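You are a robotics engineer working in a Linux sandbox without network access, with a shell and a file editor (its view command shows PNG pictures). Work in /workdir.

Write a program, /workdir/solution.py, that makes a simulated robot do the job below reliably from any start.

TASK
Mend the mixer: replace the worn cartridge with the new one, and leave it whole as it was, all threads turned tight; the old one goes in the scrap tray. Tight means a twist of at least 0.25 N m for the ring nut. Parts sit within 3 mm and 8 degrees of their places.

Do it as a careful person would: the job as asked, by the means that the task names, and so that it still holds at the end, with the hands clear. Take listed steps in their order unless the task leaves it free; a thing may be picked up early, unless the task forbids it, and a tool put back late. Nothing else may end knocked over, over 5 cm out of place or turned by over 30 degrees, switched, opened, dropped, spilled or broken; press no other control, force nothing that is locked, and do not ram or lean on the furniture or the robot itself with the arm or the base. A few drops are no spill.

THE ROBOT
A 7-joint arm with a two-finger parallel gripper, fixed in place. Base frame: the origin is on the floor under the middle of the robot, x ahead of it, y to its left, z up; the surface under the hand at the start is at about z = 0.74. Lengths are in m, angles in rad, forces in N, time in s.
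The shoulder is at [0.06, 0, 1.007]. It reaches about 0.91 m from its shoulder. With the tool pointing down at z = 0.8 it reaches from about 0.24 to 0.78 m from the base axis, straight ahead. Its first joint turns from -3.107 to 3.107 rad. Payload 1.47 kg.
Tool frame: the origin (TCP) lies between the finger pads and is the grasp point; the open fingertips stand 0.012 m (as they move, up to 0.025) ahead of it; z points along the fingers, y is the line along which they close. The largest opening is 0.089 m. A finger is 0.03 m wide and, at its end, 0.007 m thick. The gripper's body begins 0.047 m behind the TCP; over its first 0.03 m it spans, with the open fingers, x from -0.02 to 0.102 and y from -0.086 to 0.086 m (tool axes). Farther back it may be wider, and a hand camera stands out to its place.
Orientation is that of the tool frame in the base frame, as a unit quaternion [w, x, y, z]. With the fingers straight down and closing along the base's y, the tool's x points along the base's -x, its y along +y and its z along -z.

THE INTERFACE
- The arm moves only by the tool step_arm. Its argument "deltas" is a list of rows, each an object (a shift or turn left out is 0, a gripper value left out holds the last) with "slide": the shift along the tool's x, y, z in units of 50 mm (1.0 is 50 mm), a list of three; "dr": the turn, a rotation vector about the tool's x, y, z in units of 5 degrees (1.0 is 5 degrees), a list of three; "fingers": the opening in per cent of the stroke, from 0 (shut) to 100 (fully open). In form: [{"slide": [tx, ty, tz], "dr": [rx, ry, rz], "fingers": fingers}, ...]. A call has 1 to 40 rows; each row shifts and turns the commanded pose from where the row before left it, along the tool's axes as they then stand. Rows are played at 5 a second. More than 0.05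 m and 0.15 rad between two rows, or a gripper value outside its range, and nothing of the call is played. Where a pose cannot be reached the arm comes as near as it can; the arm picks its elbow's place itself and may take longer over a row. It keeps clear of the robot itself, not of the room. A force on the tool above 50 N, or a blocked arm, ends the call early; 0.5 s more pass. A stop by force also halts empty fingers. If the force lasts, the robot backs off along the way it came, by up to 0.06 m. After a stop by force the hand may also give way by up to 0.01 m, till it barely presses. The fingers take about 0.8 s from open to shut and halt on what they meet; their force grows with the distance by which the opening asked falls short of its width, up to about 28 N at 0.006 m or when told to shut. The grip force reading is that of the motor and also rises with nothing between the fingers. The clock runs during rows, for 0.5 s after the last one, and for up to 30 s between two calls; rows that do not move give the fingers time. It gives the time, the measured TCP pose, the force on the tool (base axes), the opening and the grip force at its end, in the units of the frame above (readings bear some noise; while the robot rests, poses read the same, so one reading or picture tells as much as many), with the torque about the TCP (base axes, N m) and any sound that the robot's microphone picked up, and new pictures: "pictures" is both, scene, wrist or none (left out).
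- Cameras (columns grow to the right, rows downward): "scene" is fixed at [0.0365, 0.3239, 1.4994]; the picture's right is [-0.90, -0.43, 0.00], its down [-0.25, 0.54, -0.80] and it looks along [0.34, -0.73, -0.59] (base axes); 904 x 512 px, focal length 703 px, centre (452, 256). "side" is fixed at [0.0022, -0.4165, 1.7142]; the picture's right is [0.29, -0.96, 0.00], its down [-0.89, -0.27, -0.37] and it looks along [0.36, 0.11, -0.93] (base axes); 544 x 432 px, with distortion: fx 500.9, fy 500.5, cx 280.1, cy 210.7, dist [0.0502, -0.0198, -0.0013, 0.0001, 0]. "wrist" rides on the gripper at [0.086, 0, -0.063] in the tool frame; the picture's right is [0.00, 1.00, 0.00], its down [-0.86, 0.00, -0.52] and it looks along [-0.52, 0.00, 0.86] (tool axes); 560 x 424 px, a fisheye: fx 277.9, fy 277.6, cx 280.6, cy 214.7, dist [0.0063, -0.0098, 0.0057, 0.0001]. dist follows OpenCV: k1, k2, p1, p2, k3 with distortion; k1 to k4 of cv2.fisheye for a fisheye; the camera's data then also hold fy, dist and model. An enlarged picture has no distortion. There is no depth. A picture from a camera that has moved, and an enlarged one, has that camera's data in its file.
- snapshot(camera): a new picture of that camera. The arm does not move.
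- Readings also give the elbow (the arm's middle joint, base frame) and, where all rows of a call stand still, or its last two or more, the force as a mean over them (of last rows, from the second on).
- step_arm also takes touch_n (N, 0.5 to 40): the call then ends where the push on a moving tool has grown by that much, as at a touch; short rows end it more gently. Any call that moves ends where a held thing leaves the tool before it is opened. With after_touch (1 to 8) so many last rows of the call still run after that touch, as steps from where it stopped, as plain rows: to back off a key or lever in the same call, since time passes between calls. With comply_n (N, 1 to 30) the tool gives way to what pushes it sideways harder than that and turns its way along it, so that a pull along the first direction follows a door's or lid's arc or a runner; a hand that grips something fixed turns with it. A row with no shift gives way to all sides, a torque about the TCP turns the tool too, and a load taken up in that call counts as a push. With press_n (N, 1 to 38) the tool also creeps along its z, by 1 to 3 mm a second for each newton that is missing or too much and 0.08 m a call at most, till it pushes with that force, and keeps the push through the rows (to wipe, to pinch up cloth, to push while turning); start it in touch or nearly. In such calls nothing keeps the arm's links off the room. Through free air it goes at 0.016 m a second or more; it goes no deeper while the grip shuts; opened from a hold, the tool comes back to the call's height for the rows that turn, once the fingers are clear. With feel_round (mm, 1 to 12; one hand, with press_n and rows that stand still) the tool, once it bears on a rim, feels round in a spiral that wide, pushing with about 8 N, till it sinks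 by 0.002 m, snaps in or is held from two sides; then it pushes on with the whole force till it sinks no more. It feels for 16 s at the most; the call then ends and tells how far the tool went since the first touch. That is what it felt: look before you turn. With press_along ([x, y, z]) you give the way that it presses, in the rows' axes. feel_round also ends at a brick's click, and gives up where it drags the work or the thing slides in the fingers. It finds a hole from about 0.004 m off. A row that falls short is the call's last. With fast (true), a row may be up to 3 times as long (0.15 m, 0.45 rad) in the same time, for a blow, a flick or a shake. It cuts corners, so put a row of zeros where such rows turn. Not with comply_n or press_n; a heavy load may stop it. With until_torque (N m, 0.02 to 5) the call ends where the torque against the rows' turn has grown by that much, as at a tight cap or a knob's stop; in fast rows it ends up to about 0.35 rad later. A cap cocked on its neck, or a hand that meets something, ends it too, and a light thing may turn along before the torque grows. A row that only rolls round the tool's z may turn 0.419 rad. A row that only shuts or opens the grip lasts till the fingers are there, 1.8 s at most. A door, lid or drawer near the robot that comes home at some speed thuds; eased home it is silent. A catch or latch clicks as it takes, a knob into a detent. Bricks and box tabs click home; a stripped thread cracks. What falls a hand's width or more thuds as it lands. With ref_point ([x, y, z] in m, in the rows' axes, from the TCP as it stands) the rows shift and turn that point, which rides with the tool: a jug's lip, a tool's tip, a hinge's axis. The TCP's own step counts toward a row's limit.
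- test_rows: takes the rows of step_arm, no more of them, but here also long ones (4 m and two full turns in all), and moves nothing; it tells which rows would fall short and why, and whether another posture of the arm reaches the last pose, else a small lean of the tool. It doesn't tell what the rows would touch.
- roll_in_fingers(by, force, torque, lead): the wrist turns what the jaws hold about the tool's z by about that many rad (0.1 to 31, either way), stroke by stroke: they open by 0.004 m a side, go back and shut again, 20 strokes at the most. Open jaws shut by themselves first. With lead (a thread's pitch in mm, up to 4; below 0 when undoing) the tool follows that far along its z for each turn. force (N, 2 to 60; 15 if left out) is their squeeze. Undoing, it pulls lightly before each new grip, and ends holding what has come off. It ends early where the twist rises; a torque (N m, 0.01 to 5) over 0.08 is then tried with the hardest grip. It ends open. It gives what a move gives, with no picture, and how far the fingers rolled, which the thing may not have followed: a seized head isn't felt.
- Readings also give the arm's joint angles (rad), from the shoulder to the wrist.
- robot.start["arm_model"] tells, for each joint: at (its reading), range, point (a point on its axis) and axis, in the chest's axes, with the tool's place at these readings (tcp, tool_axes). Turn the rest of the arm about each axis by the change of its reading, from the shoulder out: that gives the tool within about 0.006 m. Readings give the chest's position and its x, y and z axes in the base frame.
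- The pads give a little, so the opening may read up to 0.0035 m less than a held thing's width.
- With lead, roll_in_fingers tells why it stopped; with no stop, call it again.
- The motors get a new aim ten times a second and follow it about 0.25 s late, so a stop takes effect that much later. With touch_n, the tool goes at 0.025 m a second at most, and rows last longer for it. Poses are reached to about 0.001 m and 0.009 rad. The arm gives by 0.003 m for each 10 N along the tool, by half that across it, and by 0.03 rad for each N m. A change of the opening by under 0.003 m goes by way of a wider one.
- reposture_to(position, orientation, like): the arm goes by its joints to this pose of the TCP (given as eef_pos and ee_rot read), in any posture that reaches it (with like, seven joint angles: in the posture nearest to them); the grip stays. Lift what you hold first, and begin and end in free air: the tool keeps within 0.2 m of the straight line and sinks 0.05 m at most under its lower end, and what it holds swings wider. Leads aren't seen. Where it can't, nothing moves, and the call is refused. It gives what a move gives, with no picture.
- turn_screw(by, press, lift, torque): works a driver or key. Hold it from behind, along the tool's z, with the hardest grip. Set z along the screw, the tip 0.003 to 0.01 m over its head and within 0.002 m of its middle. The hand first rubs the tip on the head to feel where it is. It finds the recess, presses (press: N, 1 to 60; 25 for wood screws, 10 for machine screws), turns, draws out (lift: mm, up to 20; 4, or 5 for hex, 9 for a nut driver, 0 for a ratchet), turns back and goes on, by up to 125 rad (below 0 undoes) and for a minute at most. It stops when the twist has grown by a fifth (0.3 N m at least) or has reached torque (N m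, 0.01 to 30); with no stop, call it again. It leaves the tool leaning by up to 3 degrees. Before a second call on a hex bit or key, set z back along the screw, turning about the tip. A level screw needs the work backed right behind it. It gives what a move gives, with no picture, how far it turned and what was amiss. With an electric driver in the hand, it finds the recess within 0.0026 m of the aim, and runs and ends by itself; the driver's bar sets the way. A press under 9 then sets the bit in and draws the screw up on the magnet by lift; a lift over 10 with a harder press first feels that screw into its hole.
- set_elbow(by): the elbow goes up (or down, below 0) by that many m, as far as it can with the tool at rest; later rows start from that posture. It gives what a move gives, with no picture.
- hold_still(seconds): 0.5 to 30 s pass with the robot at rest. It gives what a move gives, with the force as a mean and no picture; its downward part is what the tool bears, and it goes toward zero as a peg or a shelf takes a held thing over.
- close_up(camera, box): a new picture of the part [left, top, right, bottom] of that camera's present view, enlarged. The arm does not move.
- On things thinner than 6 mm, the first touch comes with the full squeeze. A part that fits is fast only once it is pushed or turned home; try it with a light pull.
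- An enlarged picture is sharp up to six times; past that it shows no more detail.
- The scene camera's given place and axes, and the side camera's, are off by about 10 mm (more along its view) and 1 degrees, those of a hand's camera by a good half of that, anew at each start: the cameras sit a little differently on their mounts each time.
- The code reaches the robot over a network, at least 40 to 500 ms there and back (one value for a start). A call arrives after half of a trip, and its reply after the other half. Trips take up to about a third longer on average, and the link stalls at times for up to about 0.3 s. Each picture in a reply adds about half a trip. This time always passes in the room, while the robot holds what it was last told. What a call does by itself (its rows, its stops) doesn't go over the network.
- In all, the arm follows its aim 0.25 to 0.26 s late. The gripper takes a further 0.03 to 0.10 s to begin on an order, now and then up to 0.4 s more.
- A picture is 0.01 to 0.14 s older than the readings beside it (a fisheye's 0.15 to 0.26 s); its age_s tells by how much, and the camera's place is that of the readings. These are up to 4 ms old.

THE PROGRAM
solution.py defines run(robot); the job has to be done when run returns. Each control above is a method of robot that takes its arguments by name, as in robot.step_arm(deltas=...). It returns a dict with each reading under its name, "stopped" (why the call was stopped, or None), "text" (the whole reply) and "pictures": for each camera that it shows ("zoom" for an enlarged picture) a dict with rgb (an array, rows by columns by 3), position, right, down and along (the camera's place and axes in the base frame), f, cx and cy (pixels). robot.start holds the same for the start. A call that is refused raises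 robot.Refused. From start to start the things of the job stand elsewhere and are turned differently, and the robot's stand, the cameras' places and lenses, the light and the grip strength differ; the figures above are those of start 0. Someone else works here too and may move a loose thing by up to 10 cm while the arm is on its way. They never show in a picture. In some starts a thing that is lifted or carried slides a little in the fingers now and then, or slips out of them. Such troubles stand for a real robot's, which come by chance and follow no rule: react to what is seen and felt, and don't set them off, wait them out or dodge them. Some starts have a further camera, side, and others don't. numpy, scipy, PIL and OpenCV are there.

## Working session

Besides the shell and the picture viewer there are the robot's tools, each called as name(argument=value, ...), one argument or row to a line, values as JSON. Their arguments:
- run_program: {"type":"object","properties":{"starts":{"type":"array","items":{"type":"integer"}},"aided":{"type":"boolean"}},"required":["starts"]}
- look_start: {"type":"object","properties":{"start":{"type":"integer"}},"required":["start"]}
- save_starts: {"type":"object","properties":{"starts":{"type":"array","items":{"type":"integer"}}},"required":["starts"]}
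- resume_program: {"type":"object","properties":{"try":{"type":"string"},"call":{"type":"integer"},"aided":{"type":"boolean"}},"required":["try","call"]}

Start 0 reads:
t: 0.0
eef_pos: [0.4627, -0.0113, 1.1496]
ee_rot: [0.0, 0.001, 1.0, 0.0]
force: [0.6, 1.2, 0.4]
torque: [-0.03, -0.01, -0.03]
opening: 0.0887
finger_force: 0.0
joint angles: [1.787, -0.941, -0.941, 1.669, -0.801, 2.0, -2.438]
elbow: [0.1447, -0.2023, 1.207]
chest position: [0.0, 0.0001, 1.007]
chest axes: [[1.0, 0.0, 0.0], [0.0, 1.0, 0.0], [0.0, 0.0, 1.0]]
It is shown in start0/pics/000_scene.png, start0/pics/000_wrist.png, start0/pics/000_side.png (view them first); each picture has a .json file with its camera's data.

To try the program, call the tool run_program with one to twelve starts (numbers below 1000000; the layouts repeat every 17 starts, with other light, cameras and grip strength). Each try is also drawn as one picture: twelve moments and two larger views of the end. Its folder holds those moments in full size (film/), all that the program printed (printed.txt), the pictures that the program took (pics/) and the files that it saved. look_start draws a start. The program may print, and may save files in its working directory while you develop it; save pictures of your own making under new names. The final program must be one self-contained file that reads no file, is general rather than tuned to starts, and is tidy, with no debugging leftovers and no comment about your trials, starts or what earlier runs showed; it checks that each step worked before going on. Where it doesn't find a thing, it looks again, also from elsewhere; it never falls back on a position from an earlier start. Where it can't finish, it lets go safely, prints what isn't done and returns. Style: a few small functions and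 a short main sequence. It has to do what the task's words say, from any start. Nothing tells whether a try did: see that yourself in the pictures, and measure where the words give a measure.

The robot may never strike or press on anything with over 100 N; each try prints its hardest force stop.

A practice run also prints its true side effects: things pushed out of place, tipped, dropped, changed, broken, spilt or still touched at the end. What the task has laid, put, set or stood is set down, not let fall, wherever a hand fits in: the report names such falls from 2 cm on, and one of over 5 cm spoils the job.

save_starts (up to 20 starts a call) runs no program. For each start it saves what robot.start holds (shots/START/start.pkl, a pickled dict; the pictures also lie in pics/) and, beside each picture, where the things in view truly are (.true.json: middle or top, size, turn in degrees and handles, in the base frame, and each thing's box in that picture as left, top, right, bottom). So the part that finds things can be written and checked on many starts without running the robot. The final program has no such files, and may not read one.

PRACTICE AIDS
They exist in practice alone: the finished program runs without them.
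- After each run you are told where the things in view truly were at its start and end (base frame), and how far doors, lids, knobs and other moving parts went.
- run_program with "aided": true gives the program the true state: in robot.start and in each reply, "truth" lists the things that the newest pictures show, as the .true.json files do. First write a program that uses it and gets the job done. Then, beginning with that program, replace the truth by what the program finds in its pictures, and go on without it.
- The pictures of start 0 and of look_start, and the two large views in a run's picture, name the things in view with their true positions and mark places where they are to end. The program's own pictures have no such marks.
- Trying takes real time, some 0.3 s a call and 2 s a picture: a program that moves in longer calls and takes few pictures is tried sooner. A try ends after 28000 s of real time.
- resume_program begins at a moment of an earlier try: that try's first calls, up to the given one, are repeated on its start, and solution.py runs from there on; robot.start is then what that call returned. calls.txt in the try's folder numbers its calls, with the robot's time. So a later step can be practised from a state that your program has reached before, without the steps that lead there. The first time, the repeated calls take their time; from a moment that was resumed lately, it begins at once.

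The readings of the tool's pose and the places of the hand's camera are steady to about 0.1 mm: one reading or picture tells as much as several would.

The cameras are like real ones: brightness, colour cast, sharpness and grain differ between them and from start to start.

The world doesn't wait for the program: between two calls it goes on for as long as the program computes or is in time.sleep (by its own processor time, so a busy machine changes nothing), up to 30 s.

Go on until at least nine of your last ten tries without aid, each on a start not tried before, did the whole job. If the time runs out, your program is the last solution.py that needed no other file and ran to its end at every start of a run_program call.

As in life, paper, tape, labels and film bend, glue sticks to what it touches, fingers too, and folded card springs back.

```bash
cd /workdir; ls -laR . | head -50; cat start0/pics/*.json; nproc; python3 -V; pip list 2>/dev/null
```

```text
.:
total 16
drwxr-xr-x  4 agent agent 4096 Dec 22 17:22 .
drwxr-xr-x 22 root  root  4096 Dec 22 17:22 ..
drwxr-xr-x  2 agent agent 4096 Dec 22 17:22 pics
drwxr-xr-x  3 agent agent 4096 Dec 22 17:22 start0

./pics:
total 8
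drwxr-xr-x 2 agent agent 4096 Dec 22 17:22 .
drwxr-xr-x 4 agent agent 4096 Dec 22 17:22 ..

./start0:
total 12
drwxr-xr-x 3 agent agent 4096 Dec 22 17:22 .
drwxr-xr-x 4 agent agent 4096 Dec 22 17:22 ..
drwxr-xr-x 2 agent agent 4096 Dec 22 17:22 pics

./start0/pics:
total 1228
drwxr-xr-x 2 agent agent   4096 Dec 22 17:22 .
drwxr-xr-x 3 agent agent   4096 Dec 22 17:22 ..
-rw-r--r-- 1 agent agent    198 Jan  1  1970 000_scene.json
-rw-r--r-- 1 agent agent 577803 Jan  1  1970 000_scene.png
-rw-r--r-- 1 agent agent    278 Jan  1  1970 000_side.json
-rw-r--r-- 1 agent agent 310118 Jan  1  1970 000_side.png
-rw-r--r-- 1 agent agent    271 Jan  1  1970 000_wrist.json
-rw-r--r-- 1 agent agent 340405 Jan  1  1970 000_wrist.png
{"position": [0.0365, 0.3239, 1.4994], "right": [-0.9048, -0.4258, 0.0], "down": [-0.2534, 0.5384, -0.8037], "along": [0.3422, -0.7272, -0.595], "f": 703.4, "cx": 452.0, "cy": 256.0, "age_s": 0.042}{"position": [0.0022, -0.4165, 1.7142], "right": [0.2907, -0.9568, 0.0], "down": [-0.8873, -0.2695, -0.3743], "along": [0.3581, 0.1088, -0.9273], "f": 500.9, "cx": 280.1, "cy": 210.7, "fy": 500.5, "dist": [0.0502, -0.0198, -0.0013, 0.0001, 0], "model": "radial", "age_s": 0.046}{"position": [0.377, -0.0115, 1.2133], "right": [0.0012, 1.0, 0.0009], "down": [0.8565, -0.0016, 0.5162], "along": [0.5162, 0.0002, -0.8565], "f": 277.9, "cx": 280.6, "cy": 214.7, "fy": 277.6, "dist": [0.0063, -0.0098, 0.0057, 0.0001], "model": "fisheye", "age_s": 0.233}2
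Python 3.13.15
```

View /workdir/start0/pics/000_scene.png

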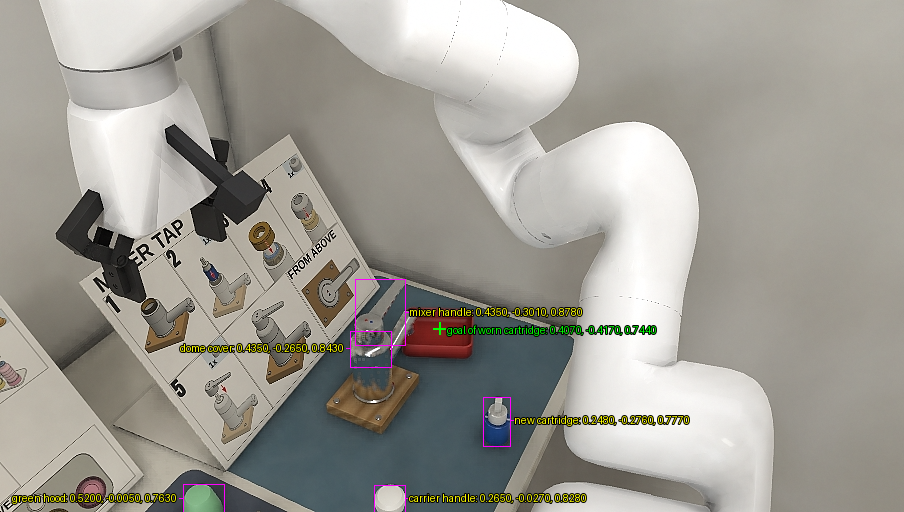

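View /workdir/start0/pics/000_wrist.png

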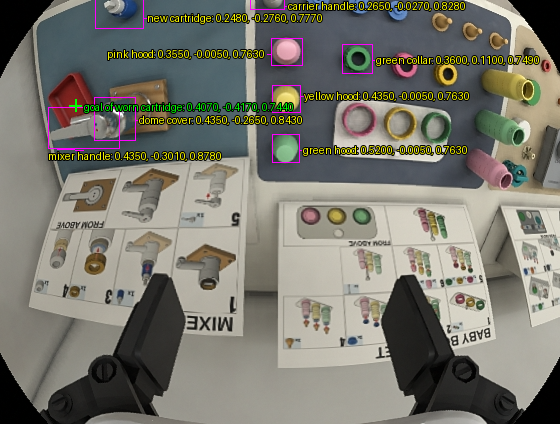

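View /workdir/start0/pics/000_side.png

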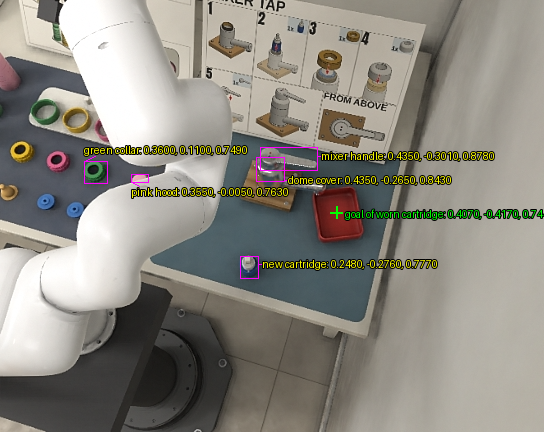

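save_starts(
  starts=[0,1,2,3,4,5,6,7,8,9,10,11,12,13,14,15,16],
)

```text
shots/0: start.pkl, pics/000_scene.true.json, pics/000_wrist.true.json, pics/000_side.true.json
shots/1: start.pkl, pics/000_scene.true.json, pics/000_wrist.true.json, pics/000_side.true.json
shots/2: start.pkl, pics/000_scene.true.json, pics/000_wrist.true.json, pics/000_side.true.json
shots/3: start.pkl, pics/000_scene.true.json, pics/000_wrist.true.json, pics/000_side.true.json
shots/4: start.pkl, pics/000_scene.true.json, pics/000_wrist.true.json, pics/000_side.true.json
shots/5: start.pkl, pics/000_scene.true.json, pics/000_wrist.true.json, pics/000_side.true.json
shots/6: start.pkl, pics/000_scene.true.json, pics/000_wrist.true.json, pics/000_side.true.json
shots/7: start.pkl, pics/000_scene.true.json, pics/000_wrist.true.json, pics/000_side.true.json
shots/8: start.pkl, pics/000_scene.true.json, pics/000_wrist.true.json, pics/000_side.true.json
shots/9: start.pkl, pics/000_scene.true.json, pics/000_wrist.true.json, pics/000_side.true.json
shots/10: start.pkl, pics/000_scene.true.json, pics/000_wrist.true.json, pics/000_side.true.json
shots/11: start.pkl, pics/000_scene.true.json, pics/000_wrist.true.json, pics/000_side.true.json
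shots/12: start.pkl, pics/000_scene.true.json, pics/000_wrist.true.json, pics/000_side.true.json
shots/13: start.pkl, pics/000_scene.true.json, pics/000_wrist.true.json, pics/000_side.true.json
shots/14: start.pkl, pics/000_scene.true.json, pics/000_wrist.true.json, pics/000_side.true.json
shots/15: start.pkl, pics/000_scene.true.json, pics/000_wrist.true.json, pics/000_side.true.json
shots/16: start.pkl, pics/000_scene.true.json, pics/000_wrist.true.json, pics/000_side.true.json
```

```bash
cd /workdir; ls -R shots | head -40; python3 -c "
import numpy, scipy, cv2, PIL; print(numpy.__version__, scipy.__version__, cv2.__version__, PIL.__version__)"; cat shots/0/pics/*.true.json; free -g
```

```text
shots:
0
1
10
11
12
13
14
15
16
2
3
4
5
6
7
8
9

shots/0:
pics
start.pkl

shots/0/pics:
000_scene.json
000_scene.png
000_scene.true.json
000_side.json
000_side.png
000_side.true.json
000_wrist.json
000_wrist.png
000_wrist.true.json

shots/1:
pics
start.pkl

shots/1/pics:
000_scene.json
2.3.5 1.16.1 4.12.0 12.3.0
{"time_s": 0.0, "things": [{"name": "new cartridge", "centre": [0.248, -0.276, 0.777], "size": [0.035, 0.035, 0.075], "yaw": 17.0, "tilt": 0, "foot_top_z": [0.74, 0.815], "box": [483, 397, 510, 446]}, {"name": "dome cover", "centre": [0.435, -0.265, 0.843], "size": [0.055, 0.055, 0.029], "yaw": -90.0, "tilt": 0, "foot_top_z": [0.828, 0.857], "box": [350, 331, 391, 367]}, {"name": "mixer handle", "centre": [0.435, -0.301, 0.878], "size": [0.11, 0.038, 0.035], "yaw": -90.0, "tilt": 0, "foot_top_z": [0.86, 0.895], "box": [355, 279, 405, 345]}, {"name": "scrap", "top": [0.407, -0.417, 0.744], "size": [0.084, 0.104], "yaw": 114.0}, {"name": "carrier handle", "centre": [0.265, -0.027, 0.828], "size": [0.03, 0.03, 0.176], "yaw": -90.0, "tilt": 0, "foot_top_z": [0.74, 0.915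], "box": [374, 485, 405, 512]}, {"name": "yellow hood", "centre": [0.435, -0.005, 0.763], "size": [0.045, 0.045, 0.045], "yaw": -90.0, "tilt": 0, "foot_top_z": [0.74, 0.785]}, {"name": "green hood", "centre": [0.52, -0.005, 0.763], "size": [0.045, 0.045, 0.045], "yaw": -90.0, "tilt": 0, "foot_top_z": [0.74, 0.785], "box": [183, 484, 224, 512]}, {"name": "pink hood", "centre": [0.355, -0.005, 0.763], "size": [0.045, 0.045, 0.045], "yaw": -90.0, "tilt": 0, "foot_top_z": [0.74, 0.785]}, {"name": "green collar", "centre": [0.36, 0.11, 0.749], "size": [0.045, 0.045, 0.018], "yaw": -90.0, "tilt": 0, "foot_top_z": [0.74, 0.758]}]}{"time_s": 0.0, "things": [{"name": "new cartridge", "centre": [0.248, -0.276, 0.777], "size": [0.035, 0.035, 0.075], "yaw": 17.0, "tilt": 0, "foot_top_z": [0.74, 0.815], "box": [240, 256, 258, 278]}, {"name": "dome cover", "centre": [0.435, -0.265, 0.843], "size": [0.055, 0.055, 0.029], "yaw": -90.0, "tilt": 0, "foot_top_z": [0.828, 0.857], "box": [256, 157, 284, 181]}, {"name": "mixer handle", "centre": [0.435, -0.301, 0.878], "size": [0.11, 0.038, 0.035], "yaw": -90.0, "tilt": 0, "foot_top_z": [0.86, 0.895], "box": [260, 147, 317, 170]}, {"name": "scrap", "top": [0.407, -0.417, 0.744], "size": [0.084, 0.104], "yaw": 114.0}, {"name": "carrier handle", "centre": [0.265, -0.027, 0.828], "size": [0.03, 0.03, 0.176], "yaw": -90.0, "tilt": 0, "foot_top_z": [0.74, 0.915]}, {"name": "yellow hood", "centre": [0.435, -0.005, 0.763], "size": [0.045, 0.045, 0.045], "yaw": -90.0, "tilt": 0, "foot_top_z": [0.74, 0.785]}, {"name": "green hood", "centre": [0.52, -0.005, 0.763], "size": [0.045, 0.045, 0.045], "yaw": -90.0, "tilt": 0, "foot_top_z": [0.74, 0.785]}, {"name": "pink hood", "centre": [0.355, -0.005, 0.763], "size": [0.045, 0.045, 0.045], "yaw": -90.0, "tilt":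 0, "foot_top_z": [0.74, 0.785], "box": [131, 174, 148, 182]}, {"name": "green collar", "centre": [0.36, 0.11, 0.749], "size": [0.045, 0.045, 0.018], "yaw": -90.0, "tilt": 0, "foot_top_z": [0.74, 0.758], "box": [84, 161, 107, 183]}]}{"time_s": 0.0, "things": [{"name": "new cartridge", "centre": [0.248, -0.276, 0.777], "size": [0.035, 0.035, 0.075], "yaw": 17.0, "tilt": 0, "foot_top_z": [0.74, 0.815], "box": [95, -10, 143, 28]}, {"name": "dome cover", "centre": [0.435, -0.265, 0.843], "size": [0.055, 0.055, 0.029], "yaw": -90.0, "tilt": 0, "foot_top_z": [0.828, 0.857], "box": [94, 97, 135, 140]}, {"name": "mixer handle", "centre": [0.435, -0.301, 0.878], "size": [0.11, 0.038, 0.035], "yaw": -90.0, "tilt": 0, "foot_top_z": [0.86, 0.895], "box": [48, 107, 119, 148]}, {"name": "scrap", "top": [0.407, -0.417, 0.744], "size": [0.084, 0.104], "yaw": 114.0}, {"name": "carrier handle", "centre": [0.265, -0.027, 0.828], "size": [0.03, 0.03, 0.176], "yaw": -90.0, "tilt": 0, "foot_top_z": [0.74, 0.915], "box": [250, -46, 284, 9]}, {"name": "yellow hood", "centre": [0.435, -0.005, 0.763], "size": [0.045, 0.045, 0.045], "yaw": -90.0, "tilt": 0, "foot_top_z": [0.74, 0.785], "box": [272, 85, 300, 112]}, {"name": "green hood", "centre": [0.52, -0.005, 0.763], "size": [0.045, 0.045, 0.045], "yaw": -90.0, "tilt": 0, "foot_top_z": [0.74, 0.785], "box": [272, 134, 299, 162]}, {"name": "pink hood", "centre": [0.355, -0.005, 0.763], "size": [0.045, 0.045, 0.045], "yaw": -90.0, "tilt": 0, "foot_top_z": [0.74, 0.785], "box": [271, 38, 302, 65]}, {"name": "green collar", "centre": [0.36, 0.11, 0.749], "size": [0.045, 0.045, 0.018], "yaw": -90.0, "tilt": 0, "foot_top_z": [0.74, 0.758], "box": [342, 44, 372, 73]}]}               total        used        free      shared  buff/cache   available
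Mem:               3           0           3           0           0           3
Swap:              0           0           0
```

```bash
cd /workdir; cat > show.py <<'E'
import pickle, json, glob, numpy as np, cv2
for s in range(17):
    st=pickle.load(open(f'shots/{s}/start.pkl','rb'))
    th={}
    for f in glob.glob(f'shots/{s}/pics/*.true.json'):
        for t in json.load(open(f))['things']: th[t['name']]=t
    print(s, st['eef_pos'], st['ee_rot'], st['chest position'] if 'chest position' in st else '', list(st['pictures']))
    for n in ['new cartridge','dome cover','mixer handle','scrap']:
        t=th.get(n)
        if t: print('    ',n,t.get('centre',t.get('top')),t['size'],t['yaw'])
    print('    other',[n for n in th if n not in ['new cartridge','dome cover','mixer handle','scrap']])
print({k:v for k,v in st.items() if k!='pictures'})
E
python3 show.py
python3 - <<'E'
import cv2, numpy as np
for cam,n in (('scene',3),('wrist',4)):
    ims=[cv2.imread(f'/workdir/shots/{s}/pics/000_{cam}.png') for s in range(17)]
    h,w=ims[0].shape[:2]
    ims=[cv2.resize(i,(w*2//3,h*2//3) if cam=='scene' else (w*7//8,h*7//8)) for i in ims]
    for k,i in enumerate(ims): cv2.putText(i,str(k),(5,25),0,1,(0,0,255),2)
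    while len(ims)%n: ims.append(ims[0]*0)
    cv2.imwrite(f'/workdir/m_{cam}.png',np.vstack([np.hstack(ims[i:i+n]) for i in range(0,len(ims),n)]))
E
```

```text
0 [0.4627, -0.0113, 1.1496] [0.0, 0.001, 1.0, 0.0] [0.0, 0.0001, 1.007] ['scene', 'wrist', 'side']
     new cartridge [0.248, -0.276, 0.777] [0.035, 0.035, 0.075] 17.0
     dome cover [0.435, -0.265, 0.843] [0.055, 0.055, 0.029] -90.0
     mixer handle [0.435, -0.301, 0.878] [0.11, 0.038, 0.035] -90.0
     scrap [0.407, -0.417, 0.744] [0.084, 0.104] 114.0
    other ['carrier handle', 'yellow hood', 'green hood', 'pink hood', 'green collar']
1 [0.3295, 0.135, 1.1274] [0.001, 0.0, 1.0, 0.001] [-0.0001, 0.0001, 1.007] ['scene', 'wrist', 'side']
     new cartridge [0.659, 0.331, 0.777] [0.035, 0.035, 0.075] 148.0
     dome cover [0.465, 0.485, 0.843] [0.055, 0.055, 0.029] 0.0
     mixer handle [0.501, 0.485, 0.878] [0.11, 0.038, 0.035] 0.0
     scrap [0.517, 0.345, 0.744] [0.084, 0.104] -92.0
    other ['carrier handle']
2 [0.36, -0.3516, 1.0956] [0.0, 0.0, 1.0, 0.0] [-0.0002, -0.0, 1.007] ['scene', 'wrist', 'side']
     new cartridge [0.302, -0.25, 0.777] [0.035, 0.035, 0.075] 65.0
     dome cover [0.435, -0.265, 0.843] [0.055, 0.055, 0.029] -90.0
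     mixer handle [0.435, -0.301, 0.878] [0.11, 0.038, 0.035] -90.0
     scrap [0.323, -0.363, 0.744] [0.084, 0.104] 12.0
    other ['scrap tray', 'carrier handle', 'tap leaflet']
3 [0.3777, 0.2529, 1.112] [0.0, 0.0, 1.0, 0.0] [0.0, 0.0001, 1.0071] ['scene', 'wrist', 'side']
     new cartridge [0.554, 0.483, 0.777] [0.035, 0.035, 0.075] 91.0
     dome cover [0.365, 0.585, 0.843] [0.055, 0.055, 0.029] 0.0
     mixer handle [0.401, 0.585, 0.878] [0.11, 0.038, 0.035] 0.0
     scrap [0.36, 0.434, 0.744] [0.084, 0.104] -20.0
    other ['carrier handle', 'scrap tray']
4 [0.3483, 0.218, 1.135] [0.0, 0.0, 1.0, 0.0] [0.0001, -0.0002, 1.0069] ['scene', 'wrist', 'side']
     new cartridge [0.241, 0.375, 0.777] [0.035, 0.035, 0.075] -15.0
     dome cover [0.365, 0.485, 0.843] [0.055, 0.055, 0.029] 0.0
     mixer handle [0.401, 0.485, 0.878] [0.11, 0.038, 0.035] 0.0
     scrap [0.554, 0.442, 0.744] [0.084, 0.104] -178.0
    other ['carrier handle']
5 [0.2667, 0.4374, 1.1435] [0.0, 0.001, 1.0, 0.0] [0.0002, -0.0001, 1.0069] ['scene', 'wrist', 'side']
     new cartridge [0.424, 0.354, 0.777] [0.035, 0.035, 0.075] 7.0
     dome cover [0.315, 0.535, 0.843] [0.055, 0.055, 0.029] 0.0
     mixer handle [0.351, 0.535, 0.878] [0.11, 0.038, 0.035] 0.0
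     scrap [0.443, 0.515, 0.744] [0.084, 0.104] 69.0
    other ['carrier handle', 'pink hood', 'scrap tray', 'yellow hood']
6 [0.0038, -0.395, 1.1401] [0.0, 0.0, 1.0, 0.0] [0.0, 0.0, 1.0068] ['scene', 'wrist', 'side']
     new cartridge [0.26, -0.354, 0.777] [0.035, 0.035, 0.075] 38.0
     dome cover [0.435, -0.415, 0.843] [0.055, 0.055, 0.029] -90.0
     mixer handle [0.435, -0.451, 0.878] [0.11, 0.038, 0.035] -90.0
     scrap [0.315, -0.572, 0.744] [0.084, 0.104] -20.0
    other []
7 [0.3891, -0.0468, 1.1376] [0.0, 0.0, 1.0, 0.0] [-0.0, -0.0002, 1.007] ['scene', 'wrist', 'side']
     new cartridge [0.3, -0.529, 0.777] [0.035, 0.035, 0.075] -108.0
     dome cover [0.435, -0.365, 0.843] [0.055, 0.055, 0.029] -90.0
     mixer handle [0.435, -0.401, 0.878] [0.11, 0.038, 0.035] -90.0
     scrap [0.476, -0.497, 0.744] [0.084, 0.104] -154.0
    other ['carrier handle', 'pink hood', 'yellow hood', 'green collar', 'green hood', 'vent insert', 'pink collar', 'bottle carrier']
8 [0.4705, 0.2525, 1.1098] [0.0, 0.0, 1.0, 0.0] [-0.0, -0.0001, 1.007] ['scene', 'wrist', 'side']
     new cartridge [0.365, 0.438, 0.777] [0.035, 0.035, 0.075] -15.0
     dome cover [0.415, 0.535, 0.843] [0.055, 0.055, 0.029] 0.0
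     mixer handle [0.451, 0.535, 0.878] [0.11, 0.038, 0.035] 0.0
     scrap [0.546, 0.433, 0.744] [0.084, 0.104] -82.0
    other ['scrap tray', 'carrier handle']
9 [0.3883, -0.2224, 1.1701] [0.0, 0.0, 1.0, 0.0] [-0.0, 0.0, 1.007] ['scene', 'wrist', 'side']
     new cartridge [0.233, -0.541, 0.777] [0.035, 0.035, 0.075] 154.0
     dome cover [0.435, -0.415, 0.843] [0.055, 0.055, 0.029] -90.0
     mixer handle [0.435, -0.451, 0.878] [0.11, 0.038, 0.035] -90.0
     scrap [0.299, -0.419, 0.744] [0.084, 0.104] 119.0
    other ['carrier handle', 'pink hood', 'yellow hood', 'green hood']
10 [0.4671, 0.006, 1.1213] [0.001, 0.001, 1.0, 0.0] [0.0001, -0.0001, 1.007] ['scene', 'wrist', 'side']
     new cartridge [0.427, 0.409, 0.777] [0.035, 0.035, 0.075] 142.0
     dome cover [0.415, 0.485, 0.843] [0.055, 0.055, 0.029] 0.0
     mixer handle [0.451, 0.485, 0.878] [0.11, 0.038, 0.035] 0.0
     scrap [0.594, 0.471, 0.744] [0.084, 0.104] 122.0
    other []
11 [0.2833, -0.378, 1.0894] [0.0, -0.001, 1.0, 0.0] [-0.0001, -0.0001, 1.0069] ['scene', 'wrist', 'side']
     new cartridge [0.321, -0.361, 0.777] [0.035, 0.035, 0.075] -68.0
     dome cover [0.435, -0.465, 0.843] [0.055, 0.055, 0.029] -90.0
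     mixer handle [0.435, -0.501, 0.878] [0.11, 0.038, 0.035] -90.0
     scrap [0.295, -0.555, 0.744] [0.084, 0.104] -163.0
    other ['carrier handle', 'pink hood', 'scrap tray', 'yellow hood', 'vent insert', 'green hood']
12 [0.0896, -0.3619, 1.1576] [0.0, 0.0, 1.0, 0.0] [-0.0, -0.0, 1.0072] ['scene', 'wrist', 'side']
     new cartridge [0.246, -0.373, 0.777] [0.035, 0.035, 0.075] -174.0
     dome cover [0.435, -0.315, 0.843] [0.055, 0.055, 0.029] -90.0
     mixer handle [0.435, -0.351, 0.878] [0.11, 0.038, 0.035] -90.0
     scrap [0.409, -0.454, 0.744] [0.084, 0.104] 90.0
    other []
13 [0.3043, 0.1005, 1.1644] [0.0, 0.001, 1.0, 0.0] [0.0, -0.0001, 1.007] ['scene', 'wrist', 'side']
     new cartridge [0.458, 0.441, 0.777] [0.035, 0.035, 0.075] -26.0
     dome cover [0.265, 0.585, 0.843] [0.055, 0.055, 0.029] 0.0
     mixer handle [0.301, 0.585, 0.878] [0.11, 0.038, 0.035] 0.0
     scrap [0.263, 0.45, 0.744] [0.084, 0.104] 149.0
    other []
14 [0.1956, -0.4192, 1.1636] [0.0, 0.0, 1.0, 0.0] [-0.0002, -0.0001, 1.0069] ['scene', 'wrist', 'side']
     new cartridge [0.398, -0.529, 0.777] [0.035, 0.035, 0.075] 131.0
     dome cover [0.435, -0.415, 0.843] [0.055, 0.055, 0.029] -90.0
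     mixer handle [0.435, -0.451, 0.878] [0.11, 0.038, 0.035] -90.0
     scrap [0.299, -0.346, 0.744] [0.084, 0.104] 84.0
    other ['carrier handle', 'scrap tray']
15 [0.284, 0.2962, 1.1796] [0.0, 0.001, 1.0, 0.0] [0.0, -0.0002, 1.007] ['scene', 'wrist', 'side']
     new cartridge [0.532, 0.41, 0.777] [0.035, 0.035, 0.075] 115.0
     dome cover [0.365, 0.485, 0.843] [0.055, 0.055, 0.029] 0.0
     mixer handle [0.401, 0.485, 0.878] [0.11, 0.038, 0.035] 0.0
     scrap [0.326, 0.332, 0.744] [0.084, 0.104] 139.0
    other ['carrier handle', 'scrap tray']
16 [0.0709, -0.3728, 1.0936] [0.0, 0.0, 1.0, 0.0] [-0.0001, 0.0001, 1.0071] ['scene', 'wrist', 'side']
     new cartridge [0.32, -0.602, 0.777] [0.035, 0.035, 0.075] -159.0
     dome cover [0.435, -0.465, 0.843] [0.055, 0.055, 0.029] -90.0
     mixer handle [0.435, -0.501, 0.878] [0.11, 0.038, 0.035] -90.0
     scrap [0.287, -0.435, 0.744] [0.084, 0.104] 58.0
    other ['carrier handle', 'scrap tray']
{'stopped': None, 'text': 't: 0.0\neef_pos: [0.0709, -0.3728, 1.0936]\nee_rot: [0.0, 0.0, 1.0, 0.0]\nforce: [0.6, 0.3, 0.3]\ntorque: [0.0, -0.01, -0.03]\nopening: 0.0889\nfinger_force: 0.0\njoint angles: [-1.538, -0.353, -0.003, 2.03, -0.002, 1.464, 1.6]\nelbow: [0.0606, 0.053, 1.3001]\nchest position: [-0.0001, 0.0001, 1.0071]\nchest axes: [[1.0, 0.0004, 0.0], [-0.0004, 1.0, 0.0], [0.0, 0.0, 1.0]]', 't': 0.0, 'eef_pos': [0.0709, -0.3728, 1.0936], 'ee_rot': [0.0, 0.0, 1.0, 0.0], 'force': [0.6, 0.3, 0.3], 'torque': [0.0, -0.01, -0.03], 'opening': 0.0889, 'finger_force': 0.0, 'joint angles': [-1.538, -0.353, -0.003, 2.03, -0.002, 1.464, 1.6], 'elbow': [0.0606, 0.053, 1.3001], 'chest position': [-0.0001, 0.0001, 1.0071], 'chest axes': [[1.0, 0.0004, 0.0], [-0.0004, 1.0, 0.0], [0.0, 0.0, 1.0]], 'arm_model': {'at': [-1.53781, -0.35238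, -0.00349, 2.03017, -0.00122, 1.46398, 1.60012], 'range': [[-3.05433, 3.05433], [-2.02458, 2.05949], [-3.05433, 3.05433], [-0.05236, 3.15905], [-3.05433, 3.05433], [-1.65806, 3.10669], [-3.05433, 3.05433]], 'point': [[0.06, 0.0, 0.0], [0.06, 0.0, 0.0], [0.0567, 0.1011, 0.275], [0.0581, 0.0518, 0.2931], [0.0684, -0.2968, 0.3336], [0.0684, -0.2968, 0.3336], [0.0707, -0.3728, 0.2366]], 'axis': [[0.0, 0.0, 1.0], [0.9995, 0.033, 0.0], [-0.0114, 0.345, 0.9385], [0.9996, 0.0297, 0.0012], [0.0296, -0.9939, -0.1067], [0.9996, 0.0298, -0.0001], [-0.0001, 0.0, -1.0]], 'slides': [False, False, False, False, False, False, False], 'tcp': [0.0706, -0.3728, 0.0868], 'tool_axes': [[-1.0, -0.0005, 0.0001], [-0.0005, 1.0, 0.0], [-0.0001, 0.0, -1.0]]}}
```

View /workdir/m_scene.png

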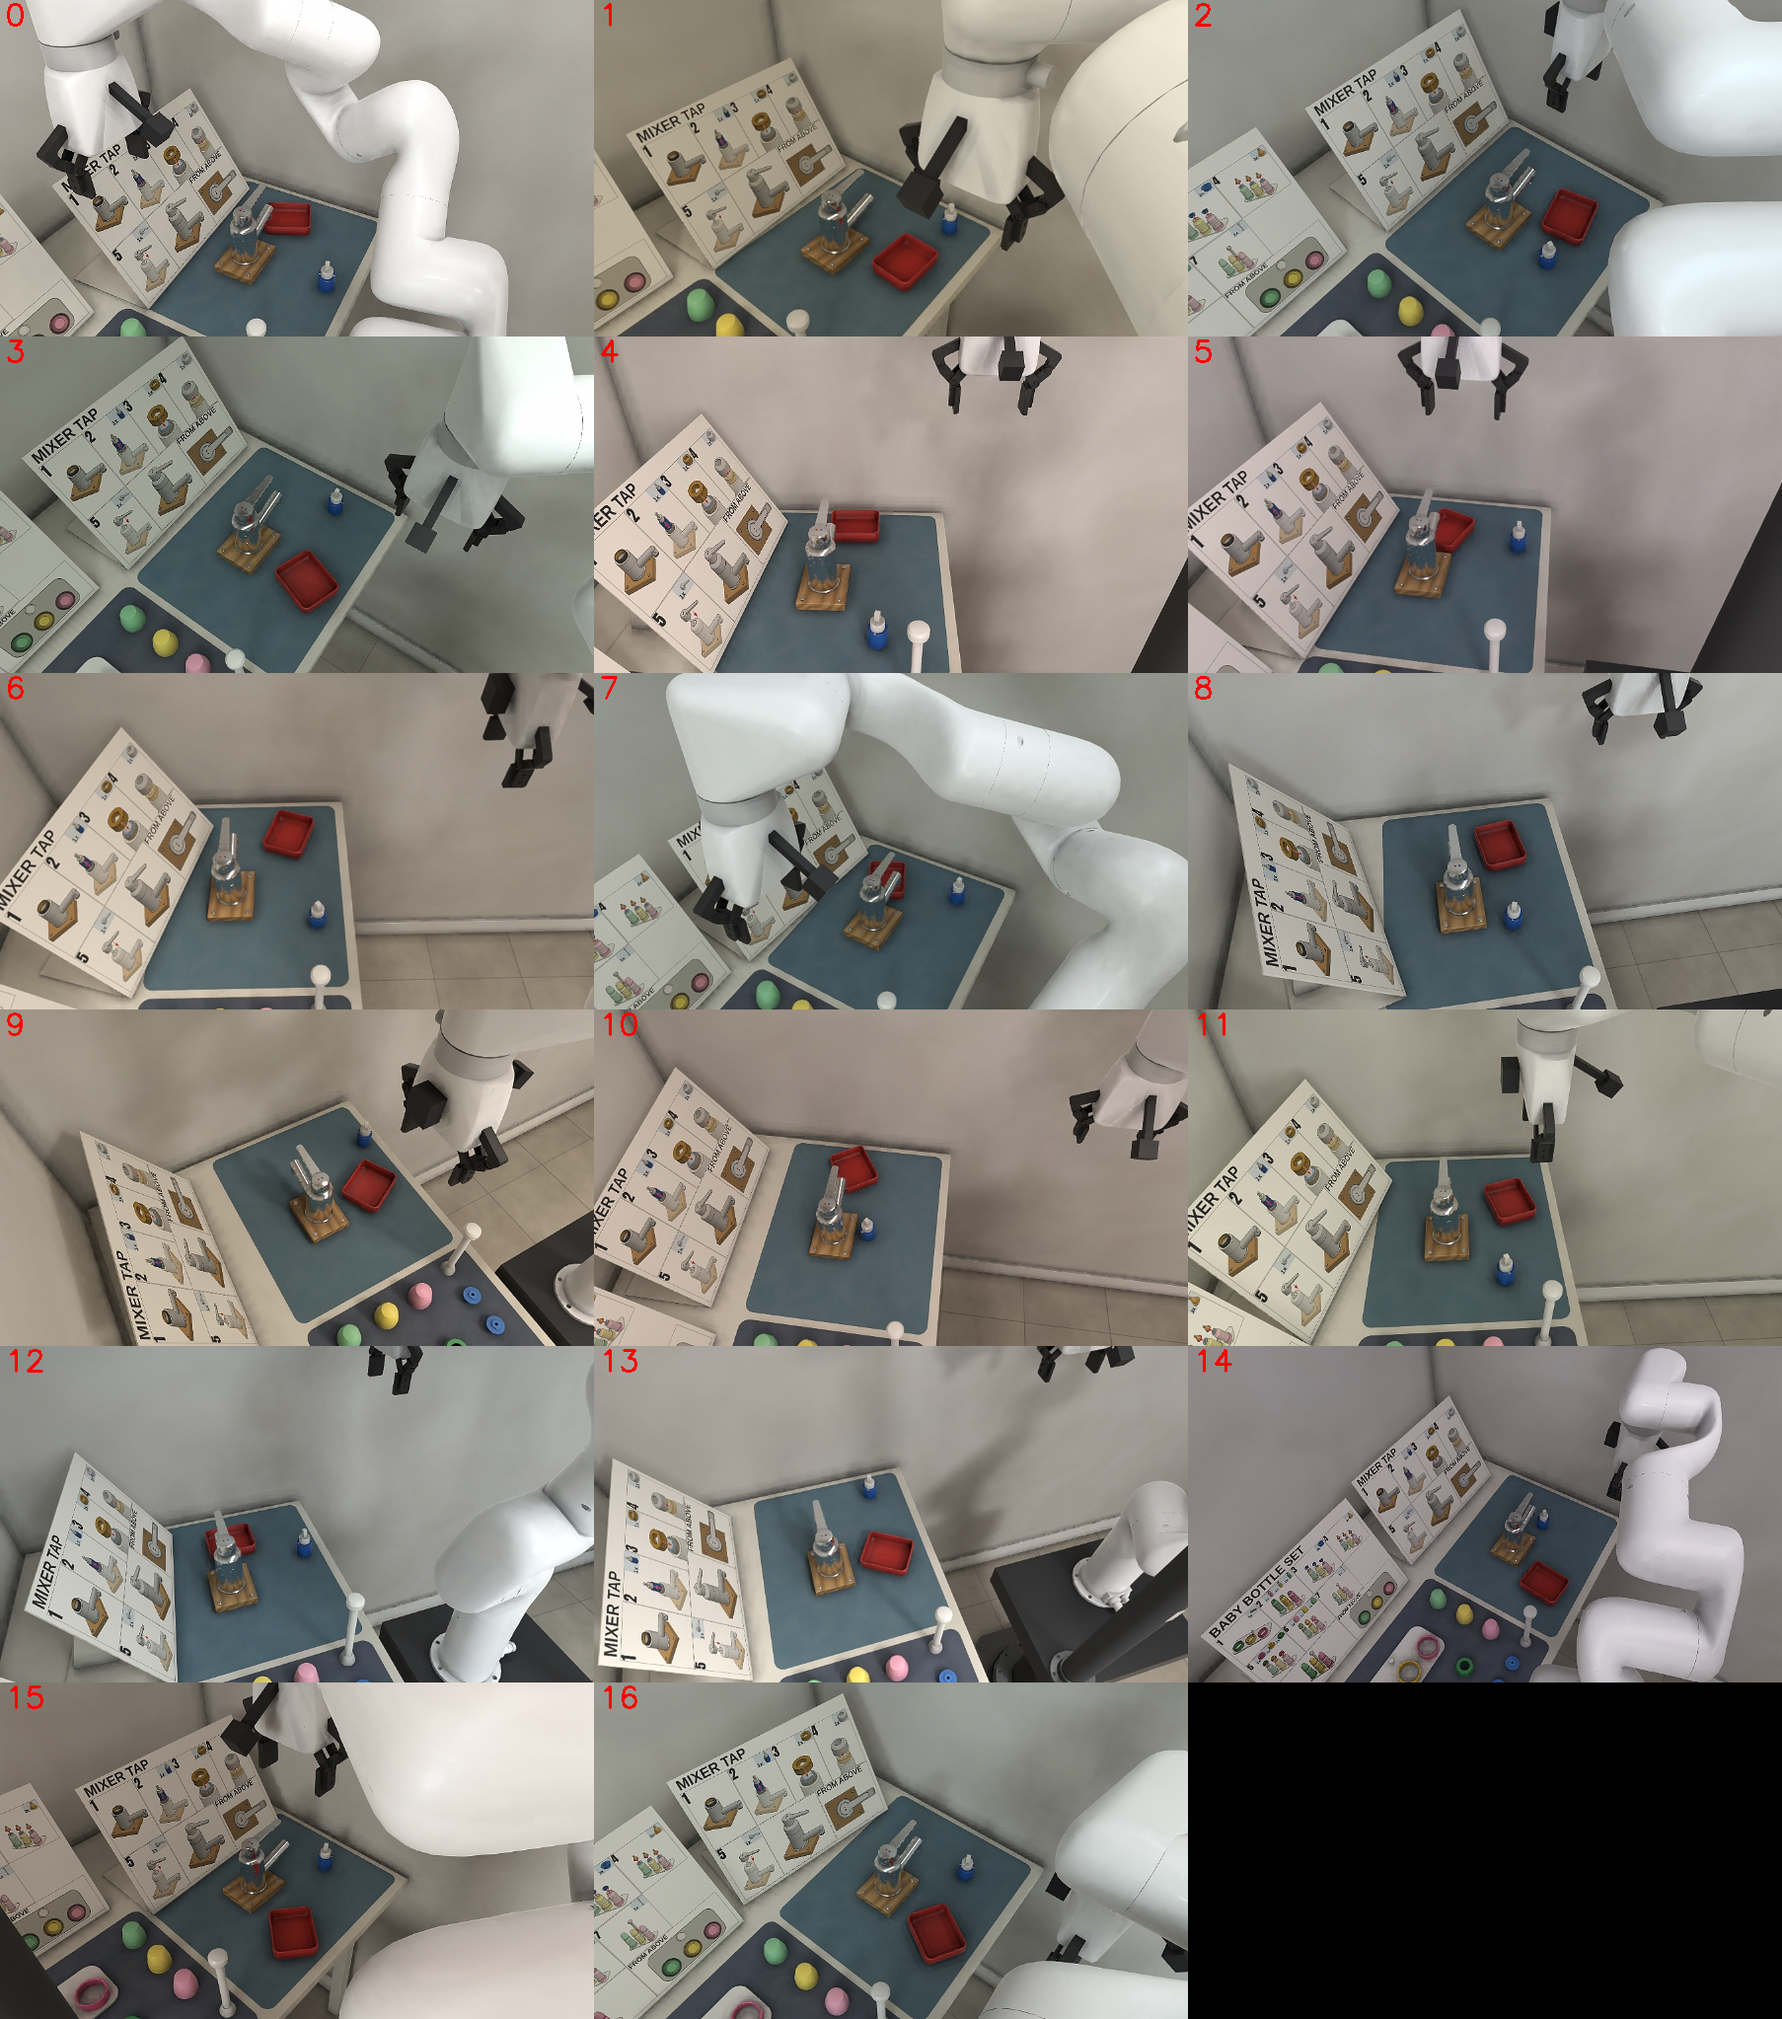

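View /workdir/m_wrist.png

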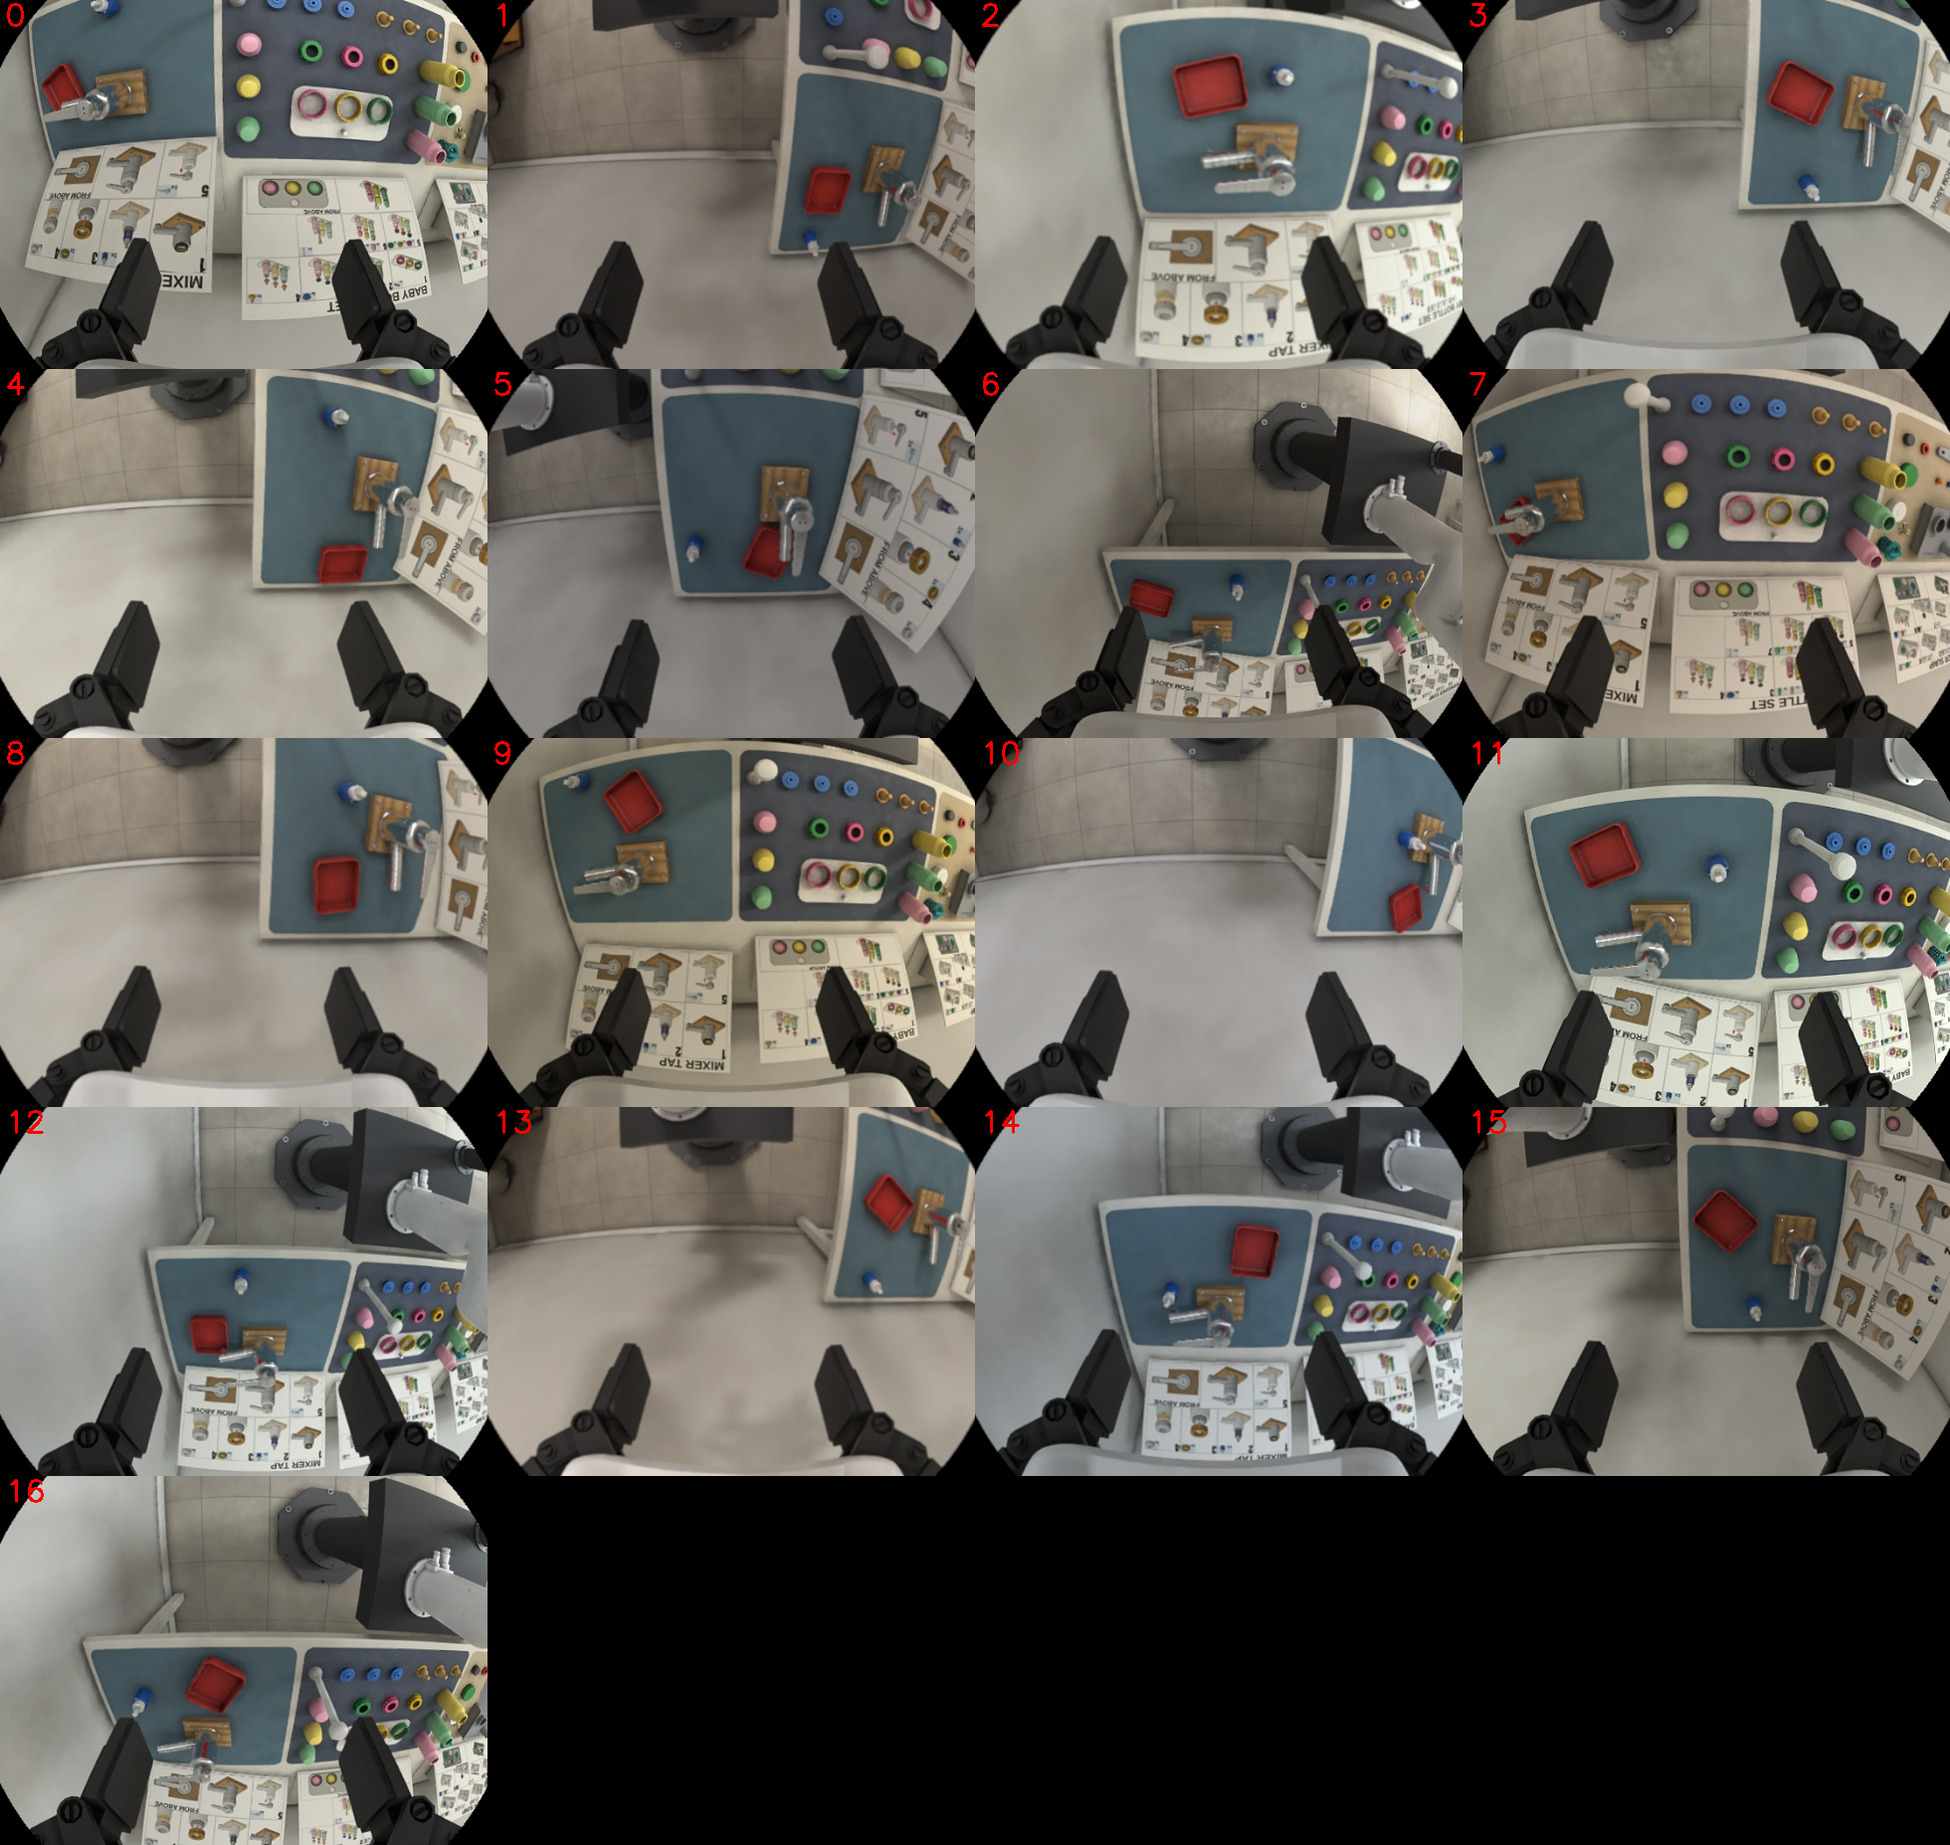

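```bash
cd /workdir; mkdir -p dev; cat > dev/base.py <<'E'
import numpy as np, cv2
from scipy.spatial.transform import Rotation as Rot

def rot_of(r):
    w,x,y,z=r['ee_rot']; return Rot.from_quat([x,y,z,w]).as_matrix()
def down(yaw):
    c,s=np.cos(yaw),np.sin(yaw)
    return np.array([[c,s,0],[s,-c,0],[0,0,-1.]])
def rows_to(p0,R0,p1,R1,step=0.03,turn=0.12,fingers=None):
    p1=np.array(p1,float)
    rv=Rot.from_matrix(R0.T@R1).as_rotvec()
    n=max(1,int(np.ceil(max(np.linalg.norm(p1-p0)/step,np.linalg.norm(rv)/turn))))
    rows=[]
    for i in range(n):
        Ri=R0@Rot.from_rotvec(rv*i/n).as_matrix()
        row={'slide':(Ri.T@(p1-p0)/n/0.05).tolist(),'dr':(rv/n/np.radians(5)).tolist()}
        if fingers is not None: row['fingers']=fingers
        rows.append(row)
    return rows
class Arm:
    def __init__(s,robot): s.robot=robot; s.r=robot.start
    @property
    def p(s): return np.array(s.r['eef_pos'])
    @property
    def R(s): return rot_of(s.r)
    def do(s,name,**k):
        s.r=getattr(s.robot,name)(**k)
        print('>>',name,{a:b for a,b in k.items() if a!='deltas'},'|',s.r['text'].replace('\n','; ').split('; chest pos')[0], '| STOP:' ,s.r['stopped'])
        return s.r
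    def go(s,p,R=None,step=0.03,fingers=None,**k):
        rows=rows_to(s.p,s.R,p,s.R if R is None else R,step,fingers=fingers)
        while rows:
            s.do('step_arm',deltas=rows[:40],**k); rows=rows[40:]
        return s.r
    def grip(s,f): return s.do('step_arm',deltas=[{'fingers':f}])
def truth(r):
    t=r['truth']
    if isinstance(t,dict): t=t.get('things',t)
    return {x['name']:x for x in t}
E
cat dev/base.py > solution.py; cat >> solution.py <<'E'
def run(robot):
    a=Arm(robot)
    print(robot.start['truth'])
    print(robot.start['arm_model'])
    robot.close_up(camera='scene',box=[160,0,500,330])
    a.go([0.33,-0.27,1.05],down(np.pi),pictures='both')
    r=robot.close_up(camera='wrist',box=[140,200,420,410]); print(r['text'], {k:v for k,v in r['pictures']['zoom'].items() if k!='rgb'}, r['pictures']['zoom']['rgb'].shape)
    a.go([0.40,-0.265,0.97],down(np.pi),pictures='wrist')
    robot.close_up(camera='wrist',box=[140,110,420,320])
    a.go([0.33,-0.25,0.95],down(np.pi),pictures='wrist')
    a.go([0.28,-0.25,0.86],down(np.pi),pictures='wrist')
    robot.close_up(camera='wrist',box=[200,130,360,290])
    a.go([0.28,-0.25,1.0],down(np.pi),pictures='wrist')
    print(a.r['text'])
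E
```

```text
(no output)
```

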